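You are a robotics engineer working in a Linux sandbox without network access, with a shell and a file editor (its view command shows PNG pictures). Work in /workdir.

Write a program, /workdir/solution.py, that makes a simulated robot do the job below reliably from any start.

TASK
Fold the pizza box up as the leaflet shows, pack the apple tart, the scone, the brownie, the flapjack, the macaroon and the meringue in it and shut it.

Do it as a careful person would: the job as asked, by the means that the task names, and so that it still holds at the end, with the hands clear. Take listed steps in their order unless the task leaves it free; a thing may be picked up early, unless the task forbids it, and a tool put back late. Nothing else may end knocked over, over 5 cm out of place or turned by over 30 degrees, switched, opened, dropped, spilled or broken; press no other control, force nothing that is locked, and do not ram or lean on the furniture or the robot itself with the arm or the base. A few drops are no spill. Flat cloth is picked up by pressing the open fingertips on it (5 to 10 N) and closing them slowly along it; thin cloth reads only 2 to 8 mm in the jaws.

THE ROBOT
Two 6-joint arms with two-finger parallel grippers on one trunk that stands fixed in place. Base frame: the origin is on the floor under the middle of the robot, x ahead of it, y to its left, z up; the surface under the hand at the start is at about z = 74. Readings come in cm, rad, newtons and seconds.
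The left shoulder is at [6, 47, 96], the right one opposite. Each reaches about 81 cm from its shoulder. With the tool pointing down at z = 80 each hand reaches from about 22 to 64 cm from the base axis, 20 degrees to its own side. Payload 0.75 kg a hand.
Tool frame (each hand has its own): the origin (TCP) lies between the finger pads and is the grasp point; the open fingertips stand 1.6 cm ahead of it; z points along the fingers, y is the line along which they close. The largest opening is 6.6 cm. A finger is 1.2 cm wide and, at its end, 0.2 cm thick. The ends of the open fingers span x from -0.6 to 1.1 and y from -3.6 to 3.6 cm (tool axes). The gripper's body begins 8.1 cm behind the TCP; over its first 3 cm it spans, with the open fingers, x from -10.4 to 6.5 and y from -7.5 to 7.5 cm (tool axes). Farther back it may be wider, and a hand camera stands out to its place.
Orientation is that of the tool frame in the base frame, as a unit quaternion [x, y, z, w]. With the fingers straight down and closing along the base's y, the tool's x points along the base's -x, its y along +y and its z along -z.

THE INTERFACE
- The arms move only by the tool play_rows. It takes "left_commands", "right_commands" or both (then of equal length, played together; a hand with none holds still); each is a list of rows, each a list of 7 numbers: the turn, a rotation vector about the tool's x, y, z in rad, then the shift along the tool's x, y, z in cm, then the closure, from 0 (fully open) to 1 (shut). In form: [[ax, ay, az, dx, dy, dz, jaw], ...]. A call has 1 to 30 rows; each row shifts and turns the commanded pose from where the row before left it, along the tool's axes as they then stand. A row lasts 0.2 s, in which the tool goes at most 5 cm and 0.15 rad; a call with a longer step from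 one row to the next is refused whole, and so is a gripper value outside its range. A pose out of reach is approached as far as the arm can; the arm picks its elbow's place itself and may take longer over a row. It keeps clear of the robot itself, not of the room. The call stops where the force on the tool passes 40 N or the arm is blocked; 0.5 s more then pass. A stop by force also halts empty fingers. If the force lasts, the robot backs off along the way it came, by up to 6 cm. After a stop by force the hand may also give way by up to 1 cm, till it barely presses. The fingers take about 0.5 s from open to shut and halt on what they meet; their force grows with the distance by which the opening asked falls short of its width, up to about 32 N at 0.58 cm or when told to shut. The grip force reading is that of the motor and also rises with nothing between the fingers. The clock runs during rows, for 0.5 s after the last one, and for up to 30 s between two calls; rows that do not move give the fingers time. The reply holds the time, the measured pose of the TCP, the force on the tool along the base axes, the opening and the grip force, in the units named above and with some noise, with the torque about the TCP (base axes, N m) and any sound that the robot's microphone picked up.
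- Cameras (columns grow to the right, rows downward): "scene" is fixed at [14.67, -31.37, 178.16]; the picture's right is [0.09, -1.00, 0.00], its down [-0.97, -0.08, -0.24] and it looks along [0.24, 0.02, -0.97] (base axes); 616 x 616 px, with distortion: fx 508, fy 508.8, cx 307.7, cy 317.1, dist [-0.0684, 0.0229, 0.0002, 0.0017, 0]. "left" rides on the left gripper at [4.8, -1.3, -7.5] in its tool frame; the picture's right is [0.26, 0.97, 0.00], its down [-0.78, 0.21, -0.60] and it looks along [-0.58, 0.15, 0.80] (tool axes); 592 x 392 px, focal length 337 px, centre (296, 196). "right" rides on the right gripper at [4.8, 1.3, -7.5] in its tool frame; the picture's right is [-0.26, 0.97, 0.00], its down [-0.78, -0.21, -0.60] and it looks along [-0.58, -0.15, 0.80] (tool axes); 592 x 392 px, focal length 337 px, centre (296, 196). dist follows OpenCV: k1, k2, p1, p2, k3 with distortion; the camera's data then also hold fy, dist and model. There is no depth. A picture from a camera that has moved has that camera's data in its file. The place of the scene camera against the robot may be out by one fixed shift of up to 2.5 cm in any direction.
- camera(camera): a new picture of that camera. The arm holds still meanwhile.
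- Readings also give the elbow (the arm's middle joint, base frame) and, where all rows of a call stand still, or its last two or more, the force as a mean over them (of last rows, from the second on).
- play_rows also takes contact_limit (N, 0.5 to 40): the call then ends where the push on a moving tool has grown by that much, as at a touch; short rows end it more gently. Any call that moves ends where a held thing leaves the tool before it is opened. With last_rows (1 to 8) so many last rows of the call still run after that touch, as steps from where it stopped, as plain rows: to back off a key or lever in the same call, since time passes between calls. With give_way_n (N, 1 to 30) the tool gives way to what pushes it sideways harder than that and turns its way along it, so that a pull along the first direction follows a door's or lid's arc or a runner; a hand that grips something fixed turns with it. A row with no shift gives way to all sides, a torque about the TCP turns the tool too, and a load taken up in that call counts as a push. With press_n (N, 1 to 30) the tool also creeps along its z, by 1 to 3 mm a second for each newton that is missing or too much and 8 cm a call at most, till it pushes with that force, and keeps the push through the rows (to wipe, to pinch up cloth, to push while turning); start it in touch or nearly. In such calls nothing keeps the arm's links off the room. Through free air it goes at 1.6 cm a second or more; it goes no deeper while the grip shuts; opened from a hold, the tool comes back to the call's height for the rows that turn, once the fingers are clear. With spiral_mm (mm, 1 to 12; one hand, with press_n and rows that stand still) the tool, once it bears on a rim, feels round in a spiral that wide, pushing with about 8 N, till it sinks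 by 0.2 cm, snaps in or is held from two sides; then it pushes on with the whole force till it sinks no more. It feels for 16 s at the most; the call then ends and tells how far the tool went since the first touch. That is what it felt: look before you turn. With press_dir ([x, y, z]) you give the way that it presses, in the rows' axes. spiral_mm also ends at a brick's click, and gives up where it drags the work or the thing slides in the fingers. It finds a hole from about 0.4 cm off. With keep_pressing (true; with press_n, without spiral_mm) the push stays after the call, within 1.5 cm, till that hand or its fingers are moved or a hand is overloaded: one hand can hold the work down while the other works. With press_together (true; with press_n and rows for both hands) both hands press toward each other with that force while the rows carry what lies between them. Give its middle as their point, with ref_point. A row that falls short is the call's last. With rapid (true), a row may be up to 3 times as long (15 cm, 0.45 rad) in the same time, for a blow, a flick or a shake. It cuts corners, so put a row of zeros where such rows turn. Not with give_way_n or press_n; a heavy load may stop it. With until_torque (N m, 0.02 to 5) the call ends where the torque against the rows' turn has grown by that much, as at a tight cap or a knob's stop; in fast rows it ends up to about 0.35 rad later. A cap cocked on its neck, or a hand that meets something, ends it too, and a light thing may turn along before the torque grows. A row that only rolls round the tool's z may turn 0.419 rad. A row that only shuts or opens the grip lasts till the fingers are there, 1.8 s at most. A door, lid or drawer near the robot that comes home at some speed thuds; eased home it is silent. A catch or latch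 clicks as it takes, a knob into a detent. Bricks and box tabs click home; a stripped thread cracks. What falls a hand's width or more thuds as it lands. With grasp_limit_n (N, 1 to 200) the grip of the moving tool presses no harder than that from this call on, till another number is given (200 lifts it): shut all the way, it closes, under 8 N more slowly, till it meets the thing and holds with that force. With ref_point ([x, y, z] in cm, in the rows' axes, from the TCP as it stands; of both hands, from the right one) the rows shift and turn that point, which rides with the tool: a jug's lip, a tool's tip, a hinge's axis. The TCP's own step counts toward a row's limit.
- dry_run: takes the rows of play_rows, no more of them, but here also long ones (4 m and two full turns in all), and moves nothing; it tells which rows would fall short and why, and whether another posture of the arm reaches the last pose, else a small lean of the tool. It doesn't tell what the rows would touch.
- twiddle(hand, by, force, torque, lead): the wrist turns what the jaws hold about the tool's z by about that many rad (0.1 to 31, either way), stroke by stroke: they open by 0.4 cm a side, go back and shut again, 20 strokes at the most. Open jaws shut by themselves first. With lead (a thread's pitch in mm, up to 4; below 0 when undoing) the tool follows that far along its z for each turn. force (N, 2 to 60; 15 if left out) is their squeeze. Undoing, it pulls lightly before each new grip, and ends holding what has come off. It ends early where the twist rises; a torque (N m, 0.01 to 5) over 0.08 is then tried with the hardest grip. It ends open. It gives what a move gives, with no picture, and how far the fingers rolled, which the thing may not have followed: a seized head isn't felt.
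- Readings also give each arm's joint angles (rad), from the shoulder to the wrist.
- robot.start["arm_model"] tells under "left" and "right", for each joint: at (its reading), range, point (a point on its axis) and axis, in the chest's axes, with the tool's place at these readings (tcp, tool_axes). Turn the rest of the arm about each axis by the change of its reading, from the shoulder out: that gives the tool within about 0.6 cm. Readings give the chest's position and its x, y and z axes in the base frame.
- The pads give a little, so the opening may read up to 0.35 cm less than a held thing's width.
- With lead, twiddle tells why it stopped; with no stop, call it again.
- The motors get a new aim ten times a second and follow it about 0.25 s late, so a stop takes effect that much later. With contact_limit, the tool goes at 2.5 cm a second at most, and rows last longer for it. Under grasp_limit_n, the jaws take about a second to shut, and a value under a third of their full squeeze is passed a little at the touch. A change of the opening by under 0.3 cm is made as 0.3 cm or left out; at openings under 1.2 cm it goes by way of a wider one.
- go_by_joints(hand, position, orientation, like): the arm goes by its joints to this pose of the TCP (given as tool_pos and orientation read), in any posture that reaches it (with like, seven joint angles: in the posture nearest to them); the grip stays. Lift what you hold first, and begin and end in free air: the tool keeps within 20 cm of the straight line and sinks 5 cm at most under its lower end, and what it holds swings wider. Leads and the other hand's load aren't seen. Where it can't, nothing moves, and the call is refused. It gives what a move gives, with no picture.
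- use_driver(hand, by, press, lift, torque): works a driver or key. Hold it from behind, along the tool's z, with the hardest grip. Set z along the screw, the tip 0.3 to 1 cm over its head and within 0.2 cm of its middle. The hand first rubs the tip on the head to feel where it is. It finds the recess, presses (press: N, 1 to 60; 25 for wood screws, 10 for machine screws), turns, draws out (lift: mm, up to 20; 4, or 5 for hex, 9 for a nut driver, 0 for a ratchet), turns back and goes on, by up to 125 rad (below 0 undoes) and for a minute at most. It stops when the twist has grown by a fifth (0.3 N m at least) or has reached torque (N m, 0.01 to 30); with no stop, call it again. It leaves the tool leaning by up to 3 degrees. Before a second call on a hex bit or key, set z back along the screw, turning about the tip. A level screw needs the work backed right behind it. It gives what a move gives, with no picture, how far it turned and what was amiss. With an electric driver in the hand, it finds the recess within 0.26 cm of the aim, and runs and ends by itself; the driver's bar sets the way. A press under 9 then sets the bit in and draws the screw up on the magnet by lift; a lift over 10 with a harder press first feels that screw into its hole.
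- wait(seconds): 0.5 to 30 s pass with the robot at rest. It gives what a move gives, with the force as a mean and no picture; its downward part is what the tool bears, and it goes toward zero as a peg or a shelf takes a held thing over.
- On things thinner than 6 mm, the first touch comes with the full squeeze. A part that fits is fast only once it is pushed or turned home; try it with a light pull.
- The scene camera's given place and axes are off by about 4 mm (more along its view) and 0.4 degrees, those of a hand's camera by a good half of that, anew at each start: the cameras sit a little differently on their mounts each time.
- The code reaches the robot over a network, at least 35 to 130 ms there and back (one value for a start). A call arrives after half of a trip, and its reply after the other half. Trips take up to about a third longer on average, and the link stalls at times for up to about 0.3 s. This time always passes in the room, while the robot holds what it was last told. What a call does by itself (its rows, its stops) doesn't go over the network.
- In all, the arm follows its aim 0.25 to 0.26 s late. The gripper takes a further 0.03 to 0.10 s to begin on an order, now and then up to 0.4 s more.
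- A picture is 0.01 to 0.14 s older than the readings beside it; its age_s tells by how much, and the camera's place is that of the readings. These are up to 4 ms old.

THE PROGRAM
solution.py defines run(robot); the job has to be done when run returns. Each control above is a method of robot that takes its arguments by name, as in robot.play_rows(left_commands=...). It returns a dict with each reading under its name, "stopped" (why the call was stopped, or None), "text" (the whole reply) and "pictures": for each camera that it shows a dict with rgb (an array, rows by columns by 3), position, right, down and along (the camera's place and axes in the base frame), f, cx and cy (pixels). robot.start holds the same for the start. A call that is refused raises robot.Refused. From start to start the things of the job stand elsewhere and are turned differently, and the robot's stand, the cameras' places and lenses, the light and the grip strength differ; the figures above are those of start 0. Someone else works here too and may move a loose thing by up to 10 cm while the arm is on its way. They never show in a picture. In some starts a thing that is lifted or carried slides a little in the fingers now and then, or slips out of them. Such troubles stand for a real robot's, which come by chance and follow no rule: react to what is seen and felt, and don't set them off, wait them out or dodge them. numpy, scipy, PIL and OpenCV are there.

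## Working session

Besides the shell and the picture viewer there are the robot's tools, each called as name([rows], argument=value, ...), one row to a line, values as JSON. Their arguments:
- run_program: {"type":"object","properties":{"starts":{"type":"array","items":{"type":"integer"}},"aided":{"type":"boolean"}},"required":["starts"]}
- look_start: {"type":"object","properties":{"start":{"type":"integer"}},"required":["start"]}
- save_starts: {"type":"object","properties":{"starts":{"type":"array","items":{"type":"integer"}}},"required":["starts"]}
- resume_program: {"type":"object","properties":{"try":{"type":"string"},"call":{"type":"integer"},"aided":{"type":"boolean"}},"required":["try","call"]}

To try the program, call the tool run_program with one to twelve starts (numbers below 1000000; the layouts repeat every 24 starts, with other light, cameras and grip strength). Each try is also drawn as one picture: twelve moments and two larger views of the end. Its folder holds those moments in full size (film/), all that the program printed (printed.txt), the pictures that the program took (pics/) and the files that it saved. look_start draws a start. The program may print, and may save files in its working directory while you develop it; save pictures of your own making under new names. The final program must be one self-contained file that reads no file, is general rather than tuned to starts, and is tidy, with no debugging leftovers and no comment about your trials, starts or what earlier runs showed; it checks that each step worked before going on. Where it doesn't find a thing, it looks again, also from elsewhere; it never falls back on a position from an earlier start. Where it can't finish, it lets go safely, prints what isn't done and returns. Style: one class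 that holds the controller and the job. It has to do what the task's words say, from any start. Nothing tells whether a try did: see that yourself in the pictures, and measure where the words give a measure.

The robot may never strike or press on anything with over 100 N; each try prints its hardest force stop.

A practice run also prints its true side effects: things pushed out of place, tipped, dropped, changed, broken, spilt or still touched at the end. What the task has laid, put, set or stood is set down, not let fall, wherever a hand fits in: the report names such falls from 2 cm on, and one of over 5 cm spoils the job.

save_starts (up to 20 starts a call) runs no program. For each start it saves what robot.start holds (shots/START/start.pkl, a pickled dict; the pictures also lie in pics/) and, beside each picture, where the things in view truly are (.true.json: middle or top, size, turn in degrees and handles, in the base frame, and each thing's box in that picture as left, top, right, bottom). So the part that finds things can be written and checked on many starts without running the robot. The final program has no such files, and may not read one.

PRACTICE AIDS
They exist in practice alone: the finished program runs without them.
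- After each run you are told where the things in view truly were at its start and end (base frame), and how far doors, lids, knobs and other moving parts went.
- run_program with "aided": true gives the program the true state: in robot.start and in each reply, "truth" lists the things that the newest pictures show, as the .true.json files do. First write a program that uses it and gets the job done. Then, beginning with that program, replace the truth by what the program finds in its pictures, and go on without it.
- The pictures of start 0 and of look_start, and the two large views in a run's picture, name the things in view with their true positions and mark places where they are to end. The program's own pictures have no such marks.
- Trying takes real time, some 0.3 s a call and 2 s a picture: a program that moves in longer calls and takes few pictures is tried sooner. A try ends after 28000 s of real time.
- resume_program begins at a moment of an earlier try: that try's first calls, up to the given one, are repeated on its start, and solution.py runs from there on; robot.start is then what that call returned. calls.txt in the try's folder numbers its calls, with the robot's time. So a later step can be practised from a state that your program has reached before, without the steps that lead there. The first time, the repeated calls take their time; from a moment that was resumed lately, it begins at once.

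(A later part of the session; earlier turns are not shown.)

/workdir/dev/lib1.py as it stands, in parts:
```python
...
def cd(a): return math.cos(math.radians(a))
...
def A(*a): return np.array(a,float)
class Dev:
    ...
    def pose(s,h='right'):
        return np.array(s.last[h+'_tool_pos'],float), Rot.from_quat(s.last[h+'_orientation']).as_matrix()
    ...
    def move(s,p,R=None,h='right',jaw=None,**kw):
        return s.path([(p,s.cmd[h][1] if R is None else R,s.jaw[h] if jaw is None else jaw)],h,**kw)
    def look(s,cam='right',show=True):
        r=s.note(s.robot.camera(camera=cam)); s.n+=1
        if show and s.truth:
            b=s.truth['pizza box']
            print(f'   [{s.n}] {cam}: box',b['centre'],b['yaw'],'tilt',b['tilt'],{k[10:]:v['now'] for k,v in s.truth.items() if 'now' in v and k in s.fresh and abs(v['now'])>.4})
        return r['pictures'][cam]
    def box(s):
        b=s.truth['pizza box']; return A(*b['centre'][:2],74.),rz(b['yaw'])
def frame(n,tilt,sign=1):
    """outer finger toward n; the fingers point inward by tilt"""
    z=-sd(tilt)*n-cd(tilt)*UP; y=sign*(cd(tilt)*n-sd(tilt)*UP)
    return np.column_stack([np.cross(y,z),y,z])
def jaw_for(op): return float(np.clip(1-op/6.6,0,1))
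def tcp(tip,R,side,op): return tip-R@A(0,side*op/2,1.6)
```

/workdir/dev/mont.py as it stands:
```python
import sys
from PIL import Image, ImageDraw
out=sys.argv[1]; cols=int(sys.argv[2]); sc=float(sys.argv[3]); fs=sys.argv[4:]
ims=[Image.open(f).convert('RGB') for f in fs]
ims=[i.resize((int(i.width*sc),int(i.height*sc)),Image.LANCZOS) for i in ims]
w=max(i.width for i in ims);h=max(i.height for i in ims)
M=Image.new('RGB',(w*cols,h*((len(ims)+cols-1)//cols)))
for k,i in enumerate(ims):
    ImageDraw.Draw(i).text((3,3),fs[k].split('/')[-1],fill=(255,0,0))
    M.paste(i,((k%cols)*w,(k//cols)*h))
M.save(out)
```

run_program(starts=[9], aided=true)

```text
start 9: the program ran to its end; ended at 19 s after 20 calls; force stops 0; side effects: none; picture: runs/008_start9/film.png
truly, at the start (base frame, cm): pizza box middle [51.5, -33.4, 74.1], turned 176.0 degrees; apple tart middle [40.4, 6.2, 74.9], turned -104.0 degrees; pizza box inside top [51.5, -33.5, 74.3], turned 176.0 degrees; scone middle [38.5, -1.5, 75.2], turned -29.0 degrees; brownie middle [49.2, 6.7, 75.0], turned -88.0 degrees; flapjack middle [49.5, 0.7, 74.9], turned -17.0 degrees; macaroon middle [58.0, 3.3, 75.2], turned -73.0 degrees; meringue middle [53.5, -8.6, 75.2], turned -98.0 degrees; folded green t-shirt middle [45.6, 86.1, 77.0], turned -89.0 degrees; folded blue t-shirt middle [46.1, 86.6, 75.0], turned -91.0 degrees; pizza box right front ear middle [40.2, -19.8, 74.1], turned to -0.0 degrees (shut 90.0, open 0.0); pizza box right side middle [39.4, -32.6, 74.1], turned to 0.0 degrees (shut 90.0, open 0.0); pizza box wall top middle [52.6, -17.9, 74.1], turned to -0.0 degrees (shut 90.0, open 0.0); pizza box inner wall middle [52.7, -15.1, 74.1], turned to 0.0 degrees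 (shut 90.0, open 0.0); pizza box front wall middle [52.4, -20.7, 74.1], turned to -0.0 degrees (shut 90.0, open 0.0); pizza box right back ear middle [38.6, -45.2, 74.1], turned to 0.0 degrees (shut 90.0, open 0.0)
truly, at the end (base frame, cm): pizza box middle [51.6, -33.4, 74.1], turned 176.0 degrees; apple tart middle [40.4, 6.2, 74.9], turned -104.0 degrees; scone middle [38.5, -1.5, 75.2], turned -29.0 degrees; brownie middle [49.2, 6.7, 75.0], turned -88.0 degrees; flapjack middle [49.5, 0.7, 74.9], turned -17.0 degrees; macaroon middle [58.0, 3.3, 75.2], turned -73.0 degrees; meringue middle [53.5, -8.6, 75.2], turned -98.0 degrees; pizza box right side middle [39.4, -32.6, 74.2], turned to 0.1 degrees (shut 90.0, open 0.0); pizza box right front ear middle [40.3, -19.9, 74.2], turned to 0.0 degrees (shut 90.0, open 0.0); pizza box right back ear middle [38.6, -45.2, 74.2], turned to 0.1 degrees (shut 90.0, open 0.0); pizza box front wall middle [52.4, -20.7, 74.2], turned to 0.0 degrees (shut 90.0, open 0.0); pizza box back wall middle [50.7, -46.0, 74.2], turned to 0.0 degrees (shut 90.0, open 0.0); pizza box wall top middle [52.6, -17.9, 74.2], turned to 0.0 degrees (shut 90.0, open 0.0); pizza box inner wall middle [52.8, -15.1, 74.2], turned to 0.0 degrees (shut 90.0, open 0.0); folded green t-shirt middle [45.6, 86.1, 77.0], turned -89.0 degrees; pizza box left side middle [63.7, -34.2, 74.2], turned to 0.0 degrees (shut 90.0, open 0.0)
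truly, parts that move: pizza box right front ear turns from 90 (shut) to 0 (open) degrees: -0 at the start, -0 to -0 on the way, 0 at the end; pizza box right side turns from 90 (shut) to 0 (open) degrees: 0 at the start, 0 to 8.7 on the way, 0.1 at the end; pizza box wall top turns from 90 (shut) to 0 (open) degrees: -0 at the start, -0 to -0 on the way, 0 at the end; pizza box inner wall turns from 90 (shut) to 0 (open) degrees: 0 at the start, 0 to 0 on the way, 0 at the end; pizza box front wall turns from 90 (shut) to 0 (open) degrees: -0 at the start, -0 to -0 on the way, 0 at the end; pizza box right back ear turns from 90 (shut) to 0 (open) degrees: 0 at the start, 0 to 0.1 on the way, 0.1 at the end; pizza box back wall turns from 90 (shut) to 0 (open) degrees: -0 at the start, -0 to -0 on the way, 0 at the end; pizza box left side turns from 90 (shut) to 0 (open) degrees: 0 at the start, 0 to 0 on the way, 0 at the end
[3] cmd [ 39.37 -32.55  75.17] err [0.34 0.47 0.61] rot [ 0.95 -0.67 -0.12] F [-0.9, -0.4, 8.9] op 6.55 0.1  
      tips [ 8.5  -0.51  0.34] [15.05 -0.53  0.02] [-0.1, -0.14, -0.06]
[4] cmd [ 39.77 -32.58  75.19] err [0.   0.5  0.61] rot [ 0.94 -0.67  0.05] F [-4.8, -1.4, 9.5] op 5.91 3.1  
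      tips [ 8.76 -0.53  0.35] [14.67 -0.53  0.06] [-0.03, -0.38, -0.02]
[5] cmd [ 39.77 -32.58  75.19] err [-0.04  0.5   0.62] rot [ 0.88 -0.43 -0.12] F [-6.3, -1.3, 12.0] op 5.77 8.0  
      tips [ 8.88 -0.51  0.34] [14.64 -0.53  0.08] [0.03, -0.37, -0.02]
   [6] right: box [51.5, -33.4, 74.1] 176.0 tilt 0 {}
[7] cmd [ 39.86 -32.59  75.35] err [-0.01  0.52  0.61] rot [ 0.6  -0.53  0.02] F [-6.6, -2.8, 12.1] op 5.77 7.8  
      tips [ 8.84 -0.53  0.33] [14.61 -0.53  0.39] [-0.03, -0.43, -0.02]
   [8] right: box [51.5, -33.4, 74.1] 176.0 tilt 0 {'right side': 4.2}
[9] cmd [ 39.98 -32.59  75.55] err [-0.03  0.55  0.59] rot [ 0.69 -0.73 -0.  ] F [-6.1, 0.1, 11.8] op 5.74 7.6  
      tips [ 8.88 -0.57  0.33] [14.6  -0.57  0.76] [-0.08, -0.54, -0.01]
   [10] right: box [51.5, -33.4, 74.1] 176.0 tilt 0 {'right side': 8.7}
[11] cmd [ 40.11 -32.6   75.73] err [0.04 0.57 0.59] rot [ 0.74 -0.66  0.28] F [-2.1, -0.5, 5.7] op 5.49 0.1  
      tips [ 8.94 -0.61  0.34] [14.37 -0.58  1.14] [-0.01, -0.25, 0.03]
   [12] right: box [51.5, -33.4, 74.1] 176.0 tilt 0 {}
[13] cmd [ 40.34 -32.62  76.  ] err [0.04 0.62 0.55] rot [ 0.81 -0.73  0.38] F [-2.6, -0.1, 7.2] op 5.49 0.1  
      tips [ 8.93 -0.67  0.32] [14.25 -0.61  1.68] [0.0, -0.26, 0.1]
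   [14] right: box [51.5, -33.4, 74.1] 176.0 tilt 0 {}
[15] cmd [ 40.77 -32.65  76.38] err [0.06 0.7  0.57] rot [ 0.78 -0.77  0.5 ] F [-2.6, 1.4, 5.9] op 5.49 0.0  
      tips [ 8.9  -0.76  0.36] [13.91 -0.68  2.62] [0.01, -0.23, 0.05]
   [16] right: box [51.5, -33.4, 74.1] 176.0 tilt 0 {}
[17] cmd [ 40.41 -32.62  77.84] err [ 0.03  0.57 -0.57] rot [0.68 0.65 0.2 ] F [3.5, 0.5, -3.3] op 6.58 0.1  
      tips [ 8.86 -0.61  0.4 ] [14.79 -0.56  3.25] [0.03, -0.1, -0.04]
   [18] right: box [51.6, -33.4, 74.1] 176.0 tilt 0 {}
[19] cmd [ 40.41 -32.62  91.84] err [-0.52  0.29 -1.05] rot [0.35 1.49 0.12] F [-0.2, 0.7, -1.9] op 6.58 0.1  
      tips [ 9.43 -0.27 13.89] [15.31 -0.25 16.83] [0.03, -0.07, -0.03]
   [20] right: box [51.6, -33.4, 74.1] 176.0 tilt 0 {}
```

```bash
cd /workdir; R=$(ls -d runs/* | tail -1); cat $R/printed.txt | cut -c1-300 | head -10; P=$R/pics; python3 dev/mont.py tmp/a.png 4 0.7 $(ls $P/*right.png | sed -n '2,13p')
```

```text
[3] cmd [ 39.37 -32.55  75.17] err [0.34 0.47 0.61] rot [ 0.95 -0.67 -0.12] F [-0.9, -0.4, 8.9] op 6.55 0.1  
      tips [ 8.5  -0.51  0.34] [15.05 -0.53  0.02] [-0.1, -0.14, -0.06]
[4] cmd [ 39.77 -32.58  75.19] err [0.   0.5  0.61] rot [ 0.94 -0.67  0.05] F [-4.8, -1.4, 9.5] op 5.91 3.1  
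      tips [ 8.76 -0.53  0.35] [14.67 -0.53  0.06] [-0.03, -0.38, -0.02]
[5] cmd [ 39.77 -32.58  75.19] err [-0.04  0.5   0.62] rot [ 0.88 -0.43 -0.12] F [-6.3, -1.3, 12.0] op 5.77 8.0  
      tips [ 8.88 -0.51  0.34] [14.64 -0.53  0.08] [0.03, -0.37, -0.02]
   [6] right: box [51.5, -33.4, 74.1] 176.0 tilt 0 {}
[7] cmd [ 39.86 -32.59  75.35] err [-0.01  0.52  0.61] rot [ 0.6  -0.53  0.02] F [-6.6, -2.8, 12.1] op 5.77 7.8  
      tips [ 8.84 -0.53  0.33] [14.61 -0.53  0.39] [-0.03, -0.43, -0.02]
   [8] right: box [51.5, -33.4, 74.1] 176.0 tilt 0 {'right side': 4.2}
```

View /workdir/tmp/a.png

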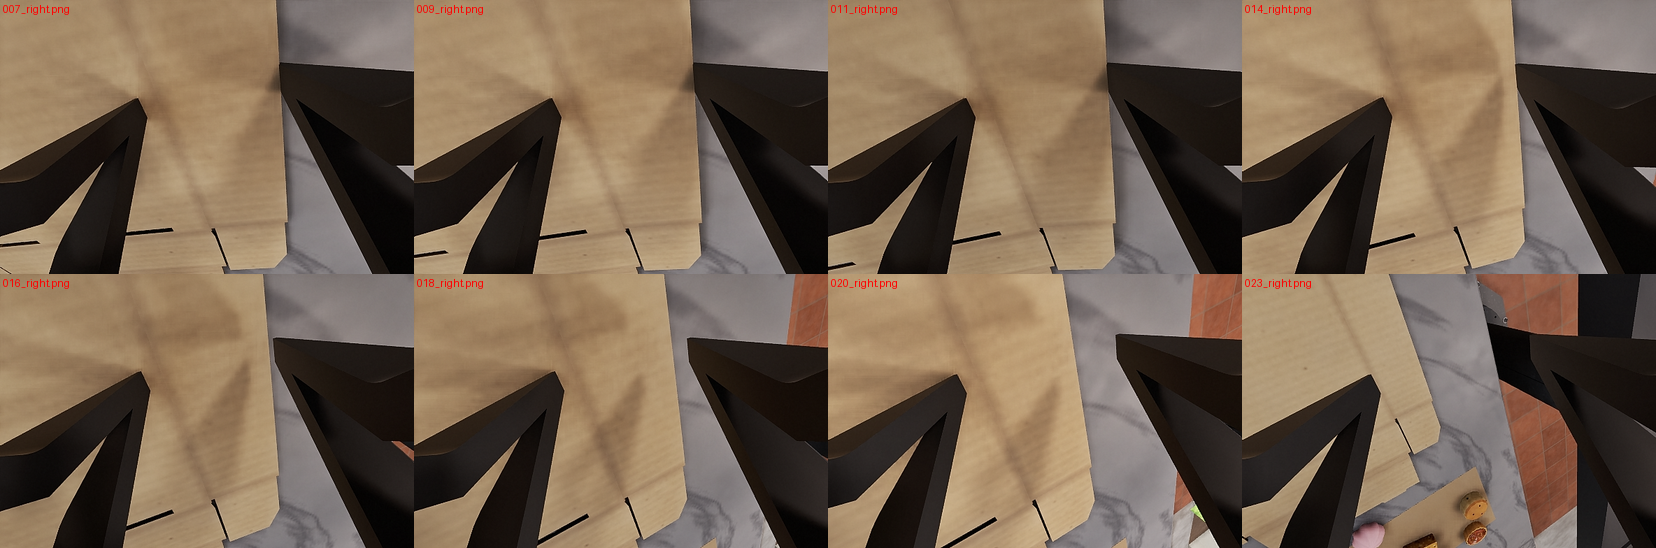

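```bash
cd /workdir; cat dev/lib1.py dev/kin.py > solution.py; cat >> solution.py <<'EOF'
def run(robot):
    d=Dev(robot)
    sign=1
    def tips(t):
        q,Q=d.pose(); o=d.last['right_opening']
        print(f'  {t:5.1f} tips',B.T@(q+Q@A(0,-sign*o/2,1.6)-c),B.T@(q+Q@A(0,sign*o/2,1.6)-c),'op',o,d.last['right_gripper_force'],'Fz',d.last['right_wrist_force'][2],'ang',d.truth['pizza box right side']['now'])
    for mode,g in (('lim',2),('lim',4),('pos',5.5)):
        c,B=d.box(); n=B[:,0]
        P=lambda x,z,y=0: c+B@A(x,y,z)
        R=frame(n,2.2,sign)
        print(mode,g)
        d.move(tcp(P(8.8,8),R,-sign,6.6),R,quiet=True,jaw=0)
        d.move(tcp(P(8.8,1),R,-sign,6.6),R,quiet=True)
        d.move(tcp(P(8.8,-.3),R,-sign,6.6),R,step=.3,quiet=True); d.look(show=False)
        d.move(tcp(P(8.8,-.3),R,-sign,5.8),R,jaw=jaw_for(5.8),step=.2,quiet=True,grasp_limit_n=200); tips(2)
        if mode=='lim': d.move(tcp(P(8.8,-.3),R,-sign,5.8),R,jaw=1,grasp_limit_n=g,quiet=True)
        else: d.move(tcp(P(8.8,-.3),R,-sign,5.8),R,jaw=jaw_for(g),quiet=True)
        tips(2)
        for t in (0,-2,-4,-6,-8,-10,-13,-16,-20,-25,-30):
            R=frame(n,t,sign)
            d.move(tcp(P(8.8,-.3),R,-sign,5.8),R,turn=.03,quiet=True); tips(t)
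            if d.last['right_opening']<4.5: break
        d.move(tcp(P(8.8,2),R,-sign,6.6),R,quiet=True)
        d.move(tcp(P(8.8,8),R,-sign,6.6),R,jaw=0,quiet=True); d.look()
EOF
```

```text
(no output)
```

run_program(starts=[9], aided=true)

```text
start 9: the program ran to its end; ended at 57 s after 46 calls; force stops 0; side effects: none; picture: runs/009_start9/film.png
truly, at the start (base frame, cm): pizza box middle [51.5, -33.4, 74.1], turned 176.0 degrees; apple tart middle [40.4, 6.2, 74.9], turned -104.0 degrees; pizza box inside top [51.5, -33.5, 74.3], turned 176.0 degrees; scone middle [38.5, -1.5, 75.2], turned -29.0 degrees; brownie middle [49.2, 6.7, 75.0], turned -88.0 degrees; flapjack middle [49.5, 0.7, 74.9], turned -17.0 degrees; macaroon middle [58.0, 3.3, 75.2], turned -73.0 degrees; meringue middle [53.5, -8.6, 75.2], turned -98.0 degrees; folded green t-shirt middle [45.6, 86.1, 77.0], turned -89.0 degrees; folded blue t-shirt middle [46.1, 86.6, 75.0], turned -91.0 degrees; pizza box right front ear middle [40.2, -19.8, 74.1], turned to -0.0 degrees (shut 90.0, open 0.0); pizza box right side middle [39.4, -32.6, 74.1], turned to 0.0 degrees (shut 90.0, open 0.0); pizza box wall top middle [52.6, -17.9, 74.1], turned to -0.0 degrees (shut 90.0, open 0.0); pizza box inner wall middle [52.7, -15.1, 74.1], turned to 0.0 degrees (shut 90.0, open 0.0); pizza box front wall middle [52.4, -20.7, 74.1], turned to -0.0 degrees (shut 90.0, open 0.0); pizza box right back ear middle [38.6, -45.2, 74.1], turned to 0.0 degrees (shut 90.0, open 0.0)
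truly, at the end (base frame, cm): pizza box middle [51.2, -33.3, 74.2], turned 177.0 degrees; apple tart middle [40.4, 6.2, 74.9], turned -104.0 degrees; scone middle [38.5, -1.5, 75.2], turned -29.0 degrees; brownie middle [49.2, 6.7, 75.0], turned -88.0 degrees; flapjack middle [49.5, 0.7, 74.9], turned -17.0 degrees; macaroon middle [58.0, 3.3, 75.2], turned -73.0 degrees; meringue middle [53.5, -8.6, 75.2], turned -98.0 degrees; pizza box right side middle [39.0, -32.7, 74.2], turned to 0.0 degrees (shut 90.0, open 0.0); pizza box right back ear middle [38.4, -45.3, 74.2], turned to 0.0 degrees (shut 90.0, open 0.0); pizza box right front ear middle [39.7, -20.0, 74.2], turned to 0.0 degrees (shut 90.0, open 0.0); pizza box front wall middle [51.8, -20.6, 74.2], turned to 0.0 degrees (shut 90.0, open 0.0); pizza box back wall middle [50.5, -46.0, 74.2], turned to 0.0 degrees (shut 90.0, open 0.0); pizza box wall top middle [52.0, -17.8, 74.2], turned to -0.0 degrees (shut 90.0, open 0.0); pizza box inner wall middle [52.1, -15.0, 74.2], turned to -0.0 degrees (shut 90.0, open 0.0); pizza box left side middle [63.3, -33.9, 74.2], turned to 0.0 degrees (shut 90.0, open 0.0); pizza box right lid wing middle [38.7, -57.9, 74.2], turned to 0.0 degrees (shut 90.0, open 0.0)
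truly, parts that move: pizza box right front ear turns from 90 (shut) to 0 (open) degrees: -0 at the start, -0 to -0 on the way, 0 at the end; pizza box right side turns from 90 (shut) to 0 (open) degrees: 0 at the start, 0 to 9.8 on the way, 0 at the end; pizza box wall top turns from 90 (shut) to 0 (open) degrees: -0 at the start, -0 to -0 on the way, -0 at the end; pizza box inner wall turns from 90 (shut) to 0 (open) degrees: 0 at the start, 0 to 0 on the way, -0 at the end; pizza box front wall turns from 90 (shut) to 0 (open) degrees: -0 at the start, -0 to -0 on the way, 0 at the end; pizza box right back ear turns from 90 (shut) to 0 (open) degrees: 0 at the start, 0 to 0 on the way, 0 at the end; pizza box back wall turns from 90 (shut) to 0 (open) degrees: -0 at the start, -0 to -0 on the way, 0 at the end; pizza box left side turns from 90 (shut) to 0 (open) degrees: 0 at the start, 0 to 0 on the way, 0 at the end
lim 2
    2.0 tips [ 8.87 -0.54  0.34] [14.72 -0.56  0.08] op 5.85 0.3 Fz 10.3 ang 0.2
    2.0 tips [ 8.99 -0.55  0.33] [14.62 -0.57  0.08] op 5.63 3.7 Fz 11.2 ang 0.3
    0.0 tips [ 8.97 -0.57  0.34] [14.6  -0.59  0.28] op 5.63 3.9 Fz 9.9 ang 2.5
   -2.0 tips [ 8.96 -0.57  0.35] [14.55 -0.59  0.47] op 5.6 2.9 Fz 10.4 ang 5.0
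   -4.0 tips [ 8.98 -0.61  0.36] [14.46 -0.59  0.69] op 5.49 0.0 Fz 6.8 ang 0.5
   -6.0 tips [ 9.75 -0.47  0.34] [13.23 -0.46  0.67] op 3.5 0.0 Fz 2.7 ang 0.5
   [13] right: box [51.3, -33.3, 74.1] 177.0 tilt 0 {'right side': 0.5}
lim 4
    2.0 tips [ 8.89 -0.51  0.35] [14.71 -0.48  0.09] op 5.82 1.5 Fz 6.8 ang 0.6
    2.0 tips [ 9.13 -0.48  0.34] [14.47 -0.49  0.11] op 5.35 3.0 Fz 9.8 ang 0.6
    0.0 tips [ 9.12 -0.5   0.35] [14.47 -0.51  0.27] op 5.35 3.2 Fz 9.4 ang 2.5
   -2.0 tips [ 9.1  -0.53  0.35] [14.45 -0.53  0.48] op 5.35 3.0 Fz 11.9 ang 5.0
   -4.0 tips [ 9.17 -0.54  0.35] [14.09 -0.52  0.64] op 4.93 0.0 Fz 7.6 ang 0.5
   -6.0 tips [ 9.98 -0.44  0.33] [12.9  -0.41  0.61] op 2.94 0.1 Fz 3.3 ang 0.5
   [26] right: box [51.1, -33.3, 74.2] 177.0 tilt 0 {}
pos 5.5
    2.0 tips [ 8.61 -0.38  0.34] [14.65 -0.4   0.04] op 6.05 7.1 Fz 12.2 ang 0.7
    2.0 tips [ 8.75 -0.38  0.33] [14.62 -0.41  0.07] op 5.88 12.1 Fz 12.5 ang 1.0
    0.0 tips [ 8.73 -0.42  0.32] [14.61 -0.45  0.26] op 5.88 12.4 Fz 13.9 ang 3.4
   -2.0 tips [ 8.89 -0.44  0.34] [14.57 -0.47  0.48] op 5.68 6.0 Fz 10.5 ang 5.2
   -4.0 tips [ 8.88 -0.46  0.34] [14.53 -0.47  0.69] op 5.66 6.0 Fz 12.9 ang 7.7
   -6.0 tips [ 8.87 -0.46  0.32] [14.5  -0.48  0.87] op 5.66 5.6 Fz 12.0 ang 9.8
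   -8.0 tips [ 8.91 -0.48  0.35] [14.32 -0.48  1.04] op 5.46 0.0 Fz 7.5 ang -0.0
  -10.0 tips [ 8.9  -0.52  0.35] [14.28 -0.49  1.23] op 5.46 0.2 Fz 8.3 ang -0.0
  -13.0 tips [ 8.89 -0.55  0.34] [14.23 -0.5   1.49] op 5.46 0.1 Fz 7.0 ang -0.0
  -16.0 tips [ 8.87 -0.59  0.34] [14.13 -0.54  1.8 ] op 5.46 0.1 Fz 9.7 ang -0.0
  -20.0 tips [ 8.89 -0.61  0.34] [14.05 -0.55  2.12] op 5.46 0.0 Fz 6.8 ang 0.0
  -25.0 tips [ 8.88 -0.62  0.34] [13.86 -0.58  2.58] op 5.46 0.0 Fz 7.0 ang 0.0
  -30.0 tips [ 8.88 -0.66  0.34] [13.62 -0.61  3.01] op 5.43 0.1 Fz 7.7 ang 0.0
   [46] right: box [51.2, -33.3, 74.2] 177.0 tilt 0 {}
```

```bash
cd /workdir; R=$(ls -d runs/* | tail -1); cat $R/printed.txt | cut -c1-300 | head -16
```

```text
lim 2
    2.0 tips [ 8.87 -0.54  0.34] [14.72 -0.56  0.08] op 5.85 0.3 Fz 10.3 ang 0.2
    2.0 tips [ 8.99 -0.55  0.33] [14.62 -0.57  0.08] op 5.63 3.7 Fz 11.2 ang 0.3
    0.0 tips [ 8.97 -0.57  0.34] [14.6  -0.59  0.28] op 5.63 3.9 Fz 9.9 ang 2.5
   -2.0 tips [ 8.96 -0.57  0.35] [14.55 -0.59  0.47] op 5.6 2.9 Fz 10.4 ang 5.0
   -4.0 tips [ 8.98 -0.61  0.36] [14.46 -0.59  0.69] op 5.49 0.0 Fz 6.8 ang 0.5
   -6.0 tips [ 9.75 -0.47  0.34] [13.23 -0.46  0.67] op 3.5 0.0 Fz 2.7 ang 0.5
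   [13] right: box [51.3, -33.3, 74.1] 177.0 tilt 0 {'right side': 0.5}
lim 4
    2.0 tips [ 8.89 -0.51  0.35] [14.71 -0.48  0.09] op 5.82 1.5 Fz 6.8 ang 0.6
    2.0 tips [ 9.13 -0.48  0.34] [14.47 -0.49  0.11] op 5.35 3.0 Fz 9.8 ang 0.6
    0.0 tips [ 9.12 -0.5   0.35] [14.47 -0.51  0.27] op 5.35 3.2 Fz 9.4 ang 2.5
   -2.0 tips [ 9.1  -0.53  0.35] [14.45 -0.53  0.48] op 5.35 3.0 Fz 11.9 ang 5.0
   -4.0 tips [ 9.17 -0.54  0.35] [14.09 -0.52  0.64] op 4.93 0.0 Fz 7.6 ang 0.5
   -6.0 tips [ 9.98 -0.44  0.33] [12.9  -0.41  0.61] op 2.94 0.1 Fz 3.3 ang 0.5
   [26] right: box [51.1, -33.3, 74.2] 177.0 tilt 0 {}
```

```bash
cd /workdir; cat dev/lib1.py dev/kin.py > solution.py; cat >> solution.py <<'EOF'
def run(robot):
    d=Dev(robot)
    sign=1
    def tips(t):
        q,Q=d.pose(); o=d.last['right_opening']
        print(f'  {t:5.1f} tips',B.T@(q+Q@A(0,-sign*o/2,1.6)-c),B.T@(q+Q@A(0,sign*o/2,1.6)-c),'op',o,d.last['right_gripper_force'],'F',d.last['right_wrist_force'],'M',d.last['right_moment'][1],'ang',d.truth['pizza box right side']['now'])
    for g,deep in ((10,-.8),(16,-1.2)):
        c,B=d.box(); n=B[:,0]
        P=lambda x,z,y=0: c+B@A(x,y,z)
        R=frame(n,2.4,sign)
        print(g)
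        d.move(tcp(P(8.7,8),R,-sign,6.6),R,quiet=True,jaw=0)
        d.move(tcp(P(8.7,1),R,-sign,6.6),R,quiet=True)
        d.move(tcp(P(8.7,-.3),R,-sign,6.6),R,step=.3,quiet=True); d.look(show=False)
        d.move(tcp(P(8.7,-.3),R,-sign,5.9),R,jaw=jaw_for(5.9),step=.2,quiet=True,grasp_limit_n=200); tips(2)
        d.move(tcp(P(8.7,deep),R,-sign,5.9),R,step=.2,quiet=True); tips(2)
        d.move(tcp(P(8.7,deep),R,-sign,5.9),R,jaw=1,grasp_limit_n=g,quiet=True)
        tips(2)
        for t in (0,-3,-6,-9,-12,-16,-20,-25,-30,-35):
            R=frame(n,t,sign)
            d.move(tcp(P(8.7,deep+t*.01),R,-sign,5.9),R,turn=.03,quiet=True); tips(t)
            if d.last['right_opening']<4.5: break
        d.move(tcp(P(8.7,0),R,-sign,5.9),R,jaw=0,quiet=True); tips(0)
        d.move(tcp(P(8.7,8),R,-sign,6.6),R,jaw=0,quiet=True); d.look()
        if d.truth['pizza box right side']['now']>2: break
EOF
```

```text
(no output)
```

run_program(starts=[9], aided=true)

```text
start 9: the program ran to its end; ended at 25 s after 16 calls; force stops 0; side effects: none; picture: runs/010_start9/film.png
truly, at the start (base frame, cm): pizza box middle [51.5, -33.4, 74.1], turned 176.0 degrees; apple tart middle [40.4, 6.2, 74.9], turned -104.0 degrees; pizza box inside top [51.5, -33.5, 74.3], turned 176.0 degrees; scone middle [38.5, -1.5, 75.2], turned -29.0 degrees; brownie middle [49.2, 6.7, 75.0], turned -88.0 degrees; flapjack middle [49.5, 0.7, 74.9], turned -17.0 degrees; macaroon middle [58.0, 3.3, 75.2], turned -73.0 degrees; meringue middle [53.5, -8.6, 75.2], turned -98.0 degrees; folded green t-shirt middle [45.6, 86.1, 77.0], turned -89.0 degrees; folded blue t-shirt middle [46.1, 86.6, 75.0], turned -91.0 degrees; pizza box right front ear middle [40.2,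 -19.8, 74.1], turned to -0.0 degrees (shut 90.0, open 0.0); pizza box right side middle [39.4, -32.6, 74.1], turned to 0.0 degrees (shut 90.0, open 0.0); pizza box wall top middle [52.6, -17.9, 74.1], turned to -0.0 degrees (shut 90.0, open 0.0); pizza box inner wall middle [52.7, -15.1, 74.1], turned to 0.0 degrees (shut 90.0, open 0.0); pizza box front wall middle [52.4, -20.7, 74.1], turned to -0.0 degrees (shut 90.0, open 0.0); pizza box right back ear middle [38.6, -45.2, 74.1], turned to 0.0 degrees (shut 90.0, open 0.0)
truly, at the end (base frame, cm): pizza box middle [51.7, -33.3, 74.1], turned 176.0 degrees; apple tart middle [40.4, 6.2, 74.9], turned -104.0 degrees; scone middle [38.5, -1.5, 75.2], turned -29.0 degrees; brownie middle [49.2, 6.7, 75.0], turned -88.0 degrees; flapjack middle [49.5, 0.7, 74.9], turned -17.0 degrees; macaroon middle [58.0, 3.3, 75.2], turned -73.0 degrees; meringue middle [53.5, -8.6, 75.2], turned -98.0 degrees; pizza box right side middle [39.5, -32.5, 74.3], turned to 3.6 degrees (shut 90.0, open 0.0); pizza box right back ear middle [38.7, -45.1, 74.3], turned to 0.0 degrees (shut 90.0, open 0.0); pizza box right front ear middle [40.4, -19.8, 74.3], turned to 0.0 degrees (shut 90.0, open 0.0); pizza box front wall middle [52.5, -20.7, 74.2], turned to 0.0 degrees (shut 90.0, open 0.0); pizza box back wall middle [50.8, -46.0, 74.2], turned to 0.0 degrees (shut 90.0, open 0.0); pizza box wall top middle [52.7, -17.8, 74.2], turned to -0.0 degrees (shut 90.0, open 0.0); pizza box inner wall middle [52.9, -15.0, 74.2], turned to -0.0 degrees (shut 90.0, open 0.0); pizza box left side middle [63.8, -34.1, 74.2], turned to 0.0 degrees (shut 90.0, open 0.0); pizza box right lid wing middle [38.9, -57.7, 74.2], turned to 0.0 degrees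 (shut 90.0, open 0.0)
truly, parts that move: pizza box right front ear turns from 90 (shut) to 0 (open) degrees: -0 at the start, -0 to -0 on the way, 0 at the end; pizza box right side turns from 90 (shut) to 0 (open) degrees: 0 at the start, 0 to 17 on the way, 3.6 at the end; pizza box wall top turns from 90 (shut) to 0 (open) degrees: -0 at the start, -0 to -0 on the way, -0 at the end; pizza box inner wall turns from 90 (shut) to 0 (open) degrees: 0 at the start, 0 to 0 on the way, -0 at the end; pizza box front wall turns from 90 (shut) to 0 (open) degrees: -0 at the start, -0 to -0 on the way, 0 at the end; pizza box right back ear turns from 90 (shut) to 0 (open) degrees: 0 at the start, 0 to 0 on the way, 0 at the end; pizza box back wall turns from 90 (shut) to 0 (open) degrees: -0 at the start, -0 to -0 on the way, 0 at the end; pizza box left side turns from 90 (shut) to 0 (open) degrees: 0 at the start, 0 to 0 on the way, 0 at the end
10
    2.0 tips [ 8.66 -0.55  0.34] [14.64 -0.57  0.05] op 5.99 2.7 F [-5.4, -1.9, 9.8] M -0.39 ang 0.1
    2.0 tips [ 8.62 -0.55  0.32] [14.61 -0.56  0.02] op 5.99 2.7 F [-10.7, -2.7, 23.1] M -0.46 ang 0.1
    2.0 tips [ 8.59 -0.56  0.33] [14.54 -0.56  0.03] op 5.96 9.1 F [-10.2, -2.8, 23.1] M -0.53 ang 0.0
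    0.0 tips [ 8.62 -0.59  0.32] [14.55 -0.59  0.2 ] op 5.94 9.0 F [-9.4, -1.9, 21.5] M -0.7 ang 2.2
   -3.0 tips [ 8.59 -0.63  0.33] [14.52 -0.63  0.53] op 5.94 8.8 F [-9.4, -2.5, 20.5] M -0.76 ang 6.1
   -6.0 tips [ 8.6  -0.67  0.32] [14.48 -0.66  0.86] op 5.91 7.8 F [-8.1, -1.9, 20.0] M -0.7 ang 10.0
   -9.0 tips [ 8.54 -0.69  0.3 ] [14.35 -0.67  1.15] op 5.88 9.2 F [-11.0, -3.4, 24.3] M -0.87 ang 13.7
  -12.0 tips [ 8.55 -0.73  0.33] [14.33 -0.69  1.45] op 5.88 8.0 F [-10.0, -2.8, 23.5] M -0.85 ang 17.0
  -16.0 tips [ 8.78 -0.73  0.34] [12.65 -0.69  1.32] op 4.0 1.0 F [2.5, 0.0, 11.9] M -0.42 ang 3.6
    0.0 tips [ 8.51 -0.8   0.33] [14.7  -0.78  2.11] op 6.44 0.1 F [-1.5, 0.2, 12.2] M -0.17 ang 3.6
   [16] right: box [51.7, -33.3, 74.1] 176.0 tilt 0 {'right side': 3.6}
```

```bash
cd /workdir; cat dev/lib1.py dev/kin.py > solution.py; cat >> solution.py <<'EOF'
def run(robot):
    d=Dev(robot)
    sign=1
    def ang(): return d.truth['pizza box right side']['now']
    def tips(t):
        q,Q=d.pose(); o=d.last['right_opening']; b=d.truth['pizza box']
        print(f'{d.n} {t:5.1f} tips',B.T@(q+Q@A(0,-sign*o/2,1.6)-c),B.T@(q+Q@A(0,sign*o/2,1.6)-c),'op',o,d.last['right_gripper_force'],'F',d.last['right_wrist_force'],'M',d.last['right_moment'][1],'ang',ang(),b['centre'],b['tilt'],d.last['stopped'] or '')
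    g,deep=15,-.95
    c,B=d.box(); n=B[:,0]
    P=lambda x,z,y=0: c+B@A(x,y,z)
    R=frame(n,2.4,sign)
    d.move(tcp(P(8.7,8),R,-sign,6.6),R,quiet=True,jaw=0)
    d.move(tcp(P(8.7,1),R,-sign,6.6),R,quiet=True)
    d.move(tcp(P(8.7,-.3),R,-sign,6.6),R,step=.3,quiet=True); d.look(show=False)
    d.move(tcp(P(8.7,-.3),R,-sign,5.9),R,jaw=jaw_for(5.9),step=.2,quiet=True,grasp_limit_n=200)
    d.move(tcp(P(8.7,deep),R,-sign,5.9),R,step=.2,quiet=True)
    d.move(tcp(P(8.7,deep),R,-sign,5.9),R,jaw=1,grasp_limit_n=g,quiet=True)
    tips(2)
    for t in (-6,-12,-16,-20,-25,-30,-35,-40):
        R=frame(n,t,sign)
        d.move(tcp(P(8.7,deep+t*.01),R,-sign,5.9),R,turn=.03,quiet=True); tips(t)
        if d.last['right_opening']<4.5: break
    d.look(show=False)
    d.move(tcp(P(8.7,0),R,-sign,6.2),R,jaw=0,quiet=True); tips(0)
    R=frame(n,0,sign)
    d.move(tcp(P(8.9,1),R,-sign,6.6),R,jaw=0,quiet=True); tips(0); d.look()
EOF
```

```text
(no output)
```

run_program(starts=[9], aided=true)

```text
start 9: the program ran to its end; ended at 25 s after 16 calls; force stops 0; side effects: none; picture: runs/011_start9/film.png
truly, at the start (base frame, cm): pizza box middle [51.5, -33.4, 74.1], turned 176.0 degrees; apple tart middle [40.4, 6.2, 74.9], turned -104.0 degrees; pizza box inside top [51.5, -33.5, 74.3], turned 176.0 degrees; scone middle [38.5, -1.5, 75.2], turned -29.0 degrees; brownie middle [49.2, 6.7, 75.0], turned -88.0 degrees; flapjack middle [49.5, 0.7, 74.9], turned -17.0 degrees; macaroon middle [58.0, 3.3, 75.2], turned -73.0 degrees; meringue middle [53.5, -8.6, 75.2], turned -98.0 degrees; folded green t-shirt middle [45.6, 86.1, 77.0], turned -89.0 degrees; folded blue t-shirt middle [46.1, 86.6, 75.0], turned -91.0 degrees; pizza box right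 front ear middle [40.2, -19.8, 74.1], turned to -0.0 degrees (shut 90.0, open 0.0); pizza box right side middle [39.4, -32.6, 74.1], turned to 0.0 degrees (shut 90.0, open 0.0); pizza box wall top middle [52.6, -17.9, 74.1], turned to -0.0 degrees (shut 90.0, open 0.0); pizza box inner wall middle [52.7, -15.1, 74.1], turned to 0.0 degrees (shut 90.0, open 0.0); pizza box front wall middle [52.4, -20.7, 74.1], turned to -0.0 degrees (shut 90.0, open 0.0); pizza box right back ear middle [38.6, -45.2, 74.1], turned to 0.0 degrees (shut 90.0, open 0.0)
truly, at the end (base frame, cm): pizza box middle [52.0, -33.4, 74.2], turned 176.0 degrees; apple tart middle [40.4, 6.2, 74.9], turned -104.0 degrees; pizza box inside top [52.0, -33.6, 74.3], turned 176.0 degrees; scone middle [38.5, -1.5, 75.2], turned -29.0 degrees; brownie middle [49.2, 6.7, 75.0], turned -88.0 degrees; flapjack middle [49.5, 0.7, 74.9], turned -17.0 degrees; macaroon middle [58.0, 3.3, 75.2], turned -73.0 degrees; meringue middle [53.5, -8.6, 75.2], turned -98.0 degrees; pizza box right side middle [39.9, -32.6, 74.5], turned to 9.0 degrees (shut 90.0, open 0.0); pizza box right back ear middle [39.0, -45.1, 74.5], turned to 0.0 degrees (shut 90.0, open 0.0); pizza box right front ear middle [40.8, -19.8, 74.5], turned to 0.0 degrees (shut 90.0, open 0.0); pizza box front wall middle [52.9, -20.8, 74.2], turned to 0.1 degrees (shut 90.0, open 0.0); pizza box back wall middle [51.1, -46.0, 74.2], turned to 0.0 degrees (shut 90.0, open 0.0); pizza box wall top middle [53.0, -17.9, 74.2], turned to -0.0 degrees (shut 90.0, open 0.0); pizza box inner wall middle [53.2, -15.1, 74.2], turned to -0.0 degrees (shut 90.0, open 0.0); pizza box left side middle [64.1, -34.2, 74.2], turned to 0.0 degrees (shut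 90.0, open 0.0)
truly, parts that move: pizza box right front ear turns from 90 (shut) to 0 (open) degrees: -0 at the start, -0 to -0 on the way, 0 at the end; pizza box right side turns from 90 (shut) to 0 (open) degrees: 0 at the start, 0 to 26.4 on the way, 9 at the end; pizza box wall top turns from 90 (shut) to 0 (open) degrees: -0 at the start, -0 to -0 on the way, -0 at the end; pizza box inner wall turns from 90 (shut) to 0 (open) degrees: 0 at the start, 0 to 0 on the way, -0 at the end; pizza box front wall turns from 90 (shut) to 0 (open) degrees: -0 at the start, -0 to 0.1 on the way, 0.1 at the end; pizza box right back ear turns from 90 (shut) to 0 (open) degrees: 0 at the start, 0 to 0 on the way, 0 at the end; pizza box back wall turns from 90 (shut) to 0 (open) degrees: -0 at the start, -0 to -0 on the way, 0 at the end; pizza box left side turns from 90 (shut) to 0 (open) degrees: 0 at the start, 0 to 0 on the way, 0 at the end
7   2.0 tips [ 8.6  -0.56  0.33] [14.53 -0.56  0.01] op 5.94 16.1 F [-10.0, -3.8, 26.4] M -0.23 ang -0.0 [51.5, -33.3, 74.1] 0 
8  -6.0 tips [ 8.62 -0.66  0.3 ] [14.5  -0.64  0.81] op 5.91 14.8 F [-10.8, -1.6, 24.5] M -0.8 ang 9.6 [51.6, -33.3, 74.1] 0 
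9 -12.0 tips [ 8.6  -0.73  0.31] [14.34 -0.7   1.43] op 5.85 13.5 F [-10.6, -2.7, 23.4] M -0.84 ang 17.0 [51.6, -33.3, 74.1] 0 
10 -16.0 tips [ 8.59 -0.76  0.31] [14.21 -0.72  1.82] op 5.82 15.3 F [-9.0, -2.0, 23.7] M -0.78 ang 21.9 [51.6, -33.3, 74.1] 0 
11 -20.0 tips [ 8.55 -0.79  0.3 ] [14.01 -0.74  2.17] op 5.77 14.4 F [-9.6, -2.6, 25.6] M -0.74 ang 26.4 [51.6, -33.3, 74.1] 0 
12 -25.0 tips [ 9.35 -0.77  0.35] [12.48 -0.73  1.73] op 3.42 0.1 F [-0.3, 0.7, 14.1] M -0.29 ang 9.0 [51.5, -33.3, 74.1] 0 
14   0.0 tips [ 8.95 -0.86  0.31] [14.76 -0.82  3.08] op 6.44 0.1 F [-1.4, 2.2, 11.0] M -0.05 ang 9.0 [52.0, -33.3, 74.1] 0 
15   0.0 tips [ 8.96 -0.12  0.59] [15.57 -0.13  0.71] op 6.61 0.0 F [2.7, 1.3, -1.5] M 0.03 ang 9.0 [52.0, -33.4, 74.2] 0 
   [16] right: box [52.0, -33.4, 74.2] 176.0 tilt 0 {'right side': 9.0}
```

```bash
cd /workdir; cat dev/lib1.py dev/kin.py > solution.py; cat >> solution.py <<'EOF'
def run(robot):
    d=Dev(robot)
    sign=1
    def ang(): return d.truth['pizza box right side']['now']
    def tips(t):
        q,Q=d.pose(); o=d.last['right_opening']; b=d.truth['pizza box']
        i,u=B.T@(q+Q@A(0,-sign*o/2,1.6)-c),B.T@(q+Q@A(0,sign*o/2,1.6)-c)
        print(f'{d.n} {t:5.1f}',i[[0,2]],u[[0,2]],'op',o,d.last['right_gripper_force'],'F',d.last['right_wrist_force'],'M',d.last['right_moment'][1],'ang',ang(),b['centre'][0],b['tilt'],d.last['stopped'] or '')
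    g,deep=15,-.95
    c,B=d.box(); n=B[:,0]
    P=lambda x,z,y=0: c+B@A(x,y,z)
    R=frame(n,2.4,sign)
    d.move(tcp(P(8.7,8),R,-sign,6.6),R,quiet=True,jaw=0)
    d.move(tcp(P(8.7,1),R,-sign,6.6),R,quiet=True)
    d.move(tcp(P(8.7,-.3),R,-sign,6.6),R,step=.3,quiet=True); d.look(show=False)
    d.move(tcp(P(8.7,-.3),R,-sign,5.9),R,jaw=jaw_for(5.9),step=.2,quiet=True,grasp_limit_n=200)
    d.move(tcp(P(8.7,deep),R,-sign,5.9),R,step=.2,quiet=True)
    d.move(tcp(P(8.7,deep),R,-sign,5.9),R,jaw=1,grasp_limit_n=g,quiet=True)
    R=frame(n,-19,sign)
    d.move(tcp(P(8.7,deep-.2),R,-sign,5.9),R,turn=.04,quiet=True); tips(-19)
    for stage in range(3):
        print('stage',stage)
        o=d.last['right_opening']
        d.move(tcp(P(8.7,deep),R,-sign,min(6.6,o+2)),R,jaw=jaw_for(min(6.6,o+2)),quiet=True,step=.3); tips(0)
        R=frame(n,0,sign)
        d.move(tcp(P(8.7,-.6),R,-sign,6.6),R,jaw=0,quiet=True,turn=.06); tips(0)
        c,B=d.box()
        o=.9+5*cd(ang())+.15
        d.move(tcp(P(8.7,-.8),R,-sign,o),R,jaw=jaw_for(o),quiet=True,step=.3); tips(0)
        d.move(tcp(P(8.7,-.8),R,-sign,o),R,jaw=1,quiet=True); tips(0)
        for t in (-10,-20,-30,-40):
            o=d.last['right_opening']
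            if o<1: break
            R=frame(n,t,sign)
            d.move(tcp(P(8.7,deep+t*.01),R,-sign,o),R,turn=.04,quiet=True); tips(t)
        d.look(show=False)
        if o<1: break
    d.move(tcp(P(8.7,0),R,-sign,6.2),R,jaw=0,quiet=True); tips(0)
    R=frame(n,0,sign)
    d.move(tcp(P(8.9,1),R,-sign,6.6),R,jaw=0,quiet=True); tips(0); d.look()
EOF
```

```text
(no output)
```

run_program(starts=[9], aided=true)

```text
start 9: the program ran to its end; ended at 69 s after 35 calls; force stops 1, the hardest at 45 N; side effects: bake box right side is still touched; picture: runs/012_start9/film.png
truly, at the start (base frame, cm): pizza box middle [51.5, -33.4, 74.1], turned 176.0 degrees; apple tart middle [40.4, 6.2, 74.9], turned -104.0 degrees; pizza box inside top [51.5, -33.5, 74.3], turned 176.0 degrees; scone middle [38.5, -1.5, 75.2], turned -29.0 degrees; brownie middle [49.2, 6.7, 75.0], turned -88.0 degrees; flapjack middle [49.5, 0.7, 74.9], turned -17.0 degrees; macaroon middle [58.0, 3.3, 75.2], turned -73.0 degrees; meringue middle [53.5, -8.6, 75.2], turned -98.0 degrees; folded green t-shirt middle [45.6, 86.1, 77.0], turned -89.0 degrees; folded blue t-shirt middle [46.1, 86.6, 75.0], turned -91.0 degrees; pizza box right front ear middle [40.2, -19.8, 74.1], turned to -0.0 degrees (shut 90.0, open 0.0); pizza box right side middle [39.4, -32.6, 74.1], turned to 0.0 degrees (shut 90.0, open 0.0); pizza box wall top middle [52.6, -17.9, 74.1], turned to -0.0 degrees (shut 90.0, open 0.0); pizza box inner wall middle [52.7, -15.1, 74.1], turned to 0.0 degrees (shut 90.0, open 0.0); pizza box front wall middle [52.4, -20.7, 74.1], turned to -0.0 degrees (shut 90.0, open 0.0); pizza box right back ear middle [38.6, -45.2, 74.1], turned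 to 0.0 degrees (shut 90.0, open 0.0)
truly, at the end (base frame, cm): pizza box middle [54.4, -33.0, 74.1], turned 176.0 degrees; apple tart middle [40.4, 6.2, 74.9], turned -104.0 degrees; pizza box inside top [54.3, -33.2, 74.3], turned 176.0 degrees; scone middle [38.5, -1.5, 75.2], turned -29.0 degrees; brownie middle [49.2, 6.7, 75.0], turned -88.0 degrees; flapjack middle [49.5, 0.7, 74.9], turned -17.0 degrees; macaroon middle [58.0, 3.3, 75.2], turned -73.0 degrees; meringue middle [53.5, -8.6, 75.2], turned -98.0 degrees; pizza box right side middle [43.0, -32.2, 76.0], turned to 46.7 degrees (shut 90.0, open 0.0); pizza box right back ear middle [42.1, -44.8, 76.0], turned to 0.0 degrees (shut 90.0, open 0.0); pizza box right front ear middle [43.9, -19.5, 76.0], turned to 0.0 degrees (shut 90.0, open 0.0); pizza box back wall middle [53.5, -45.7, 74.1], turned to -0.0 degrees (shut 90.0, open 0.0); pizza box front wall middle [55.2, -20.4, 74.2], turned to 0.0 degrees (shut 90.0, open 0.0); pizza box wall top middle [55.4, -17.6, 74.2], turned to -0.0 degrees (shut 90.0, open 0.0); pizza box inner wall middle [55.6, -14.8, 74.2], turned to -0.0 degrees (shut 90.0, open 0.0); pizza box right lid wing middle [41.4, -57.4, 74.2], turned to 0.0 degrees (shut 90.0, open 0.0)
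truly, parts that move: pizza box right front ear turns from 90 (shut) to 0 (open) degrees: -0 at the start, -0 to -0 on the way, 0 at the end; pizza box right side turns from 90 (shut) to 0 (open) degrees: 0 at the start, 0 to 95.8 on the way, 46.7 at the end; pizza box wall top turns from 90 (shut) to 0 (open) degrees: -0 at the start, -0 to -0 on the way, -0 at the end; pizza box inner wall turns from 90 (shut) to 0 (open) degrees: 0 at the start, 0 to 0 on the way, -0 at the end; pizza box front wall turns from 90 (shut) to 0 (open) degrees: -0 at the start, -0 to 0.1 on the way, 0 at the end; pizza box right back ear turns from 90 (shut) to 0 (open) degrees: 0 at the start, 0 to 0 on the way, 0 at the end; pizza box back wall turns from 90 (shut) to 0 (open) degrees: -0 at the start, -0 to -0 on the way, -0 at the end; pizza box left side turns from 90 (shut) to 0 (open) degrees: 0 at the start, 0 to 0 on the way, 0 at the end
8 -19.0 [8.58 0.3 ] [14.1  2.1] op 5.8 14.8 F [-9.4, -1.3, 25.5] M -0.74 ang 25.6 51.6 0 
stage 0
9   0.0 [8.55 0.31] [14.59  2.36] op 6.38 0.1 F [-5.0, -0.9, 22.9] M -0.37 ang 7.1 51.6 0 
10   0.0 [8.55 0.32] [15.02  0.3 ] op 6.47 0.1 F [-6.8, -0.6, 19.4] M -0.45 ang 7.1 51.6 0 
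11   0.0 [8.64 0.31] [14.58  0.23] op 5.94 0.1 F [-12.0, -4.4, 23.8] M -0.69 ang 7.2 51.6 0 
12   0.0 [8.63 0.34] [14.5   0.26] op 5.88 15.5 F [-10.3, -3.8, 22.7] M -0.47 ang 7.2 51.6 0 
13 -10.0 [8.59 0.32] [14.33  1.24] op 5.82 13.9 F [-11.3, -4.0, 24.3] M -0.7 ang 19.3 51.7 0 
14 -20.0 [9.23 0.3 ] [14.05  2.05] op 5.12 11.8 F [-11.6, -2.5, 24.8] M -0.46 ang 29.7 51.7 0 
15 -30.0 [9.59 0.29] [13.65  2.72] op 4.73 14.4 F [-15.3, -3.8, 28.3] M -0.34 ang 39.1 51.7 0 
16 -40.0 [9.56 0.3 ] [13.07  3.4 ] op 4.68 14.4 F [-17.6, -4.7, 29.7] M -0.2 ang 49.8 51.7 0 
stage 1
18   0.0 [9.12 0.32] [13.86  4.42] op 6.27 0.1 F [-4.8, -0.3, 20.5] M 0.07 ang 21.7 52.0 0 
19   0.0 [8.78 0.34] [15.22  0.34] op 6.44 0.1 F [-5.0, -1.0, 13.9] M -0.29 ang 21.7 52.4 0 
20   0.0 [8.92 0.31] [14.49  0.29] op 5.57 0.1 F [-13.9, -3.0, 25.1] M -0.62 ang 21.7 52.9 0 
21   0.0 [8.92 0.32] [13.6   0.24] op 4.68 12.0 F [-7.0, -1.6, 20.9] M -0.27 ang 21.5 52.9 0 
22 -10.0 [8.87 0.29] [13.43  1.05] op 4.62 14.4 F [-12.0, -2.4, 25.6] M -0.48 ang 32.5 53.0 0 
23 -20.0 [8.89 0.3 ] [13.19  1.83] op 4.56 12.3 F [-11.0, -3.7, 26.8] M -0.45 ang 43.3 53.0 0 
24 -30.0 [9.05 0.28] [12.81  2.45] op 4.34 13.1 F [-11.7, -3.6, 26.7] M -0.39 ang 53.2 53.0 0 
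25 -40.0 [9.03 0.34] [12.27  3.11] op 4.26 15.0 F [-12.7, -3.1, 26.8] M -0.28 ang 64.1 53.0 0 
stage 2
27   0.0 [8.9  0.33] [13.46  4.21] op 5.99 0.1 F [-1.2, 1.4, 19.3] M -0.01 ang 31.7 53.1 0 
28   0.0 [8.68 0.32] [15.06  0.34] op 6.38 0.0 F [-8.9, -1.6, 21.2] M -0.45 ang 31.7 53.3 0 
29   0.0 [8.96 0.31] [14.25  0.29] op 5.29 0.0 F [-14.6, -3.8, 24.9] M -0.58 ang 31.7 53.9 0 
30   0.0 [9.38 0.35] [11.2   0.29] op 1.82 8.2 F [4.3, 1.1, 11.0] M -0.35 ang 63.9 53.6 0 
31 -10.0 [9.45 0.28] [9.65 0.32] op 0.2 31.8 F [-9.5, -3.3, 21.6] M -0.35 ang 95.7 53.4 0 
33   0.0 [8.07 0.38] [11.92  1.07] op 3.92 0.3 F [-0.1, 0.7, 2.2] M -0.08 ang 53.9 54.4 0 stopped in row 1 (right hand): the force on the tool passed its limit at 45 N (the readings are from after the stop); the commanded pose is now the measured one
34   0.0 [8.7  0.55] [15.31  0.61] op 6.61 0.0 F [3.6, 1.8, -1.1] M 0.02 ang 46.8 54.4 0 
   [35] right: box [54.4, -33.0, 74.1] 176.0 tilt 0 {'right side': 46.7}
```

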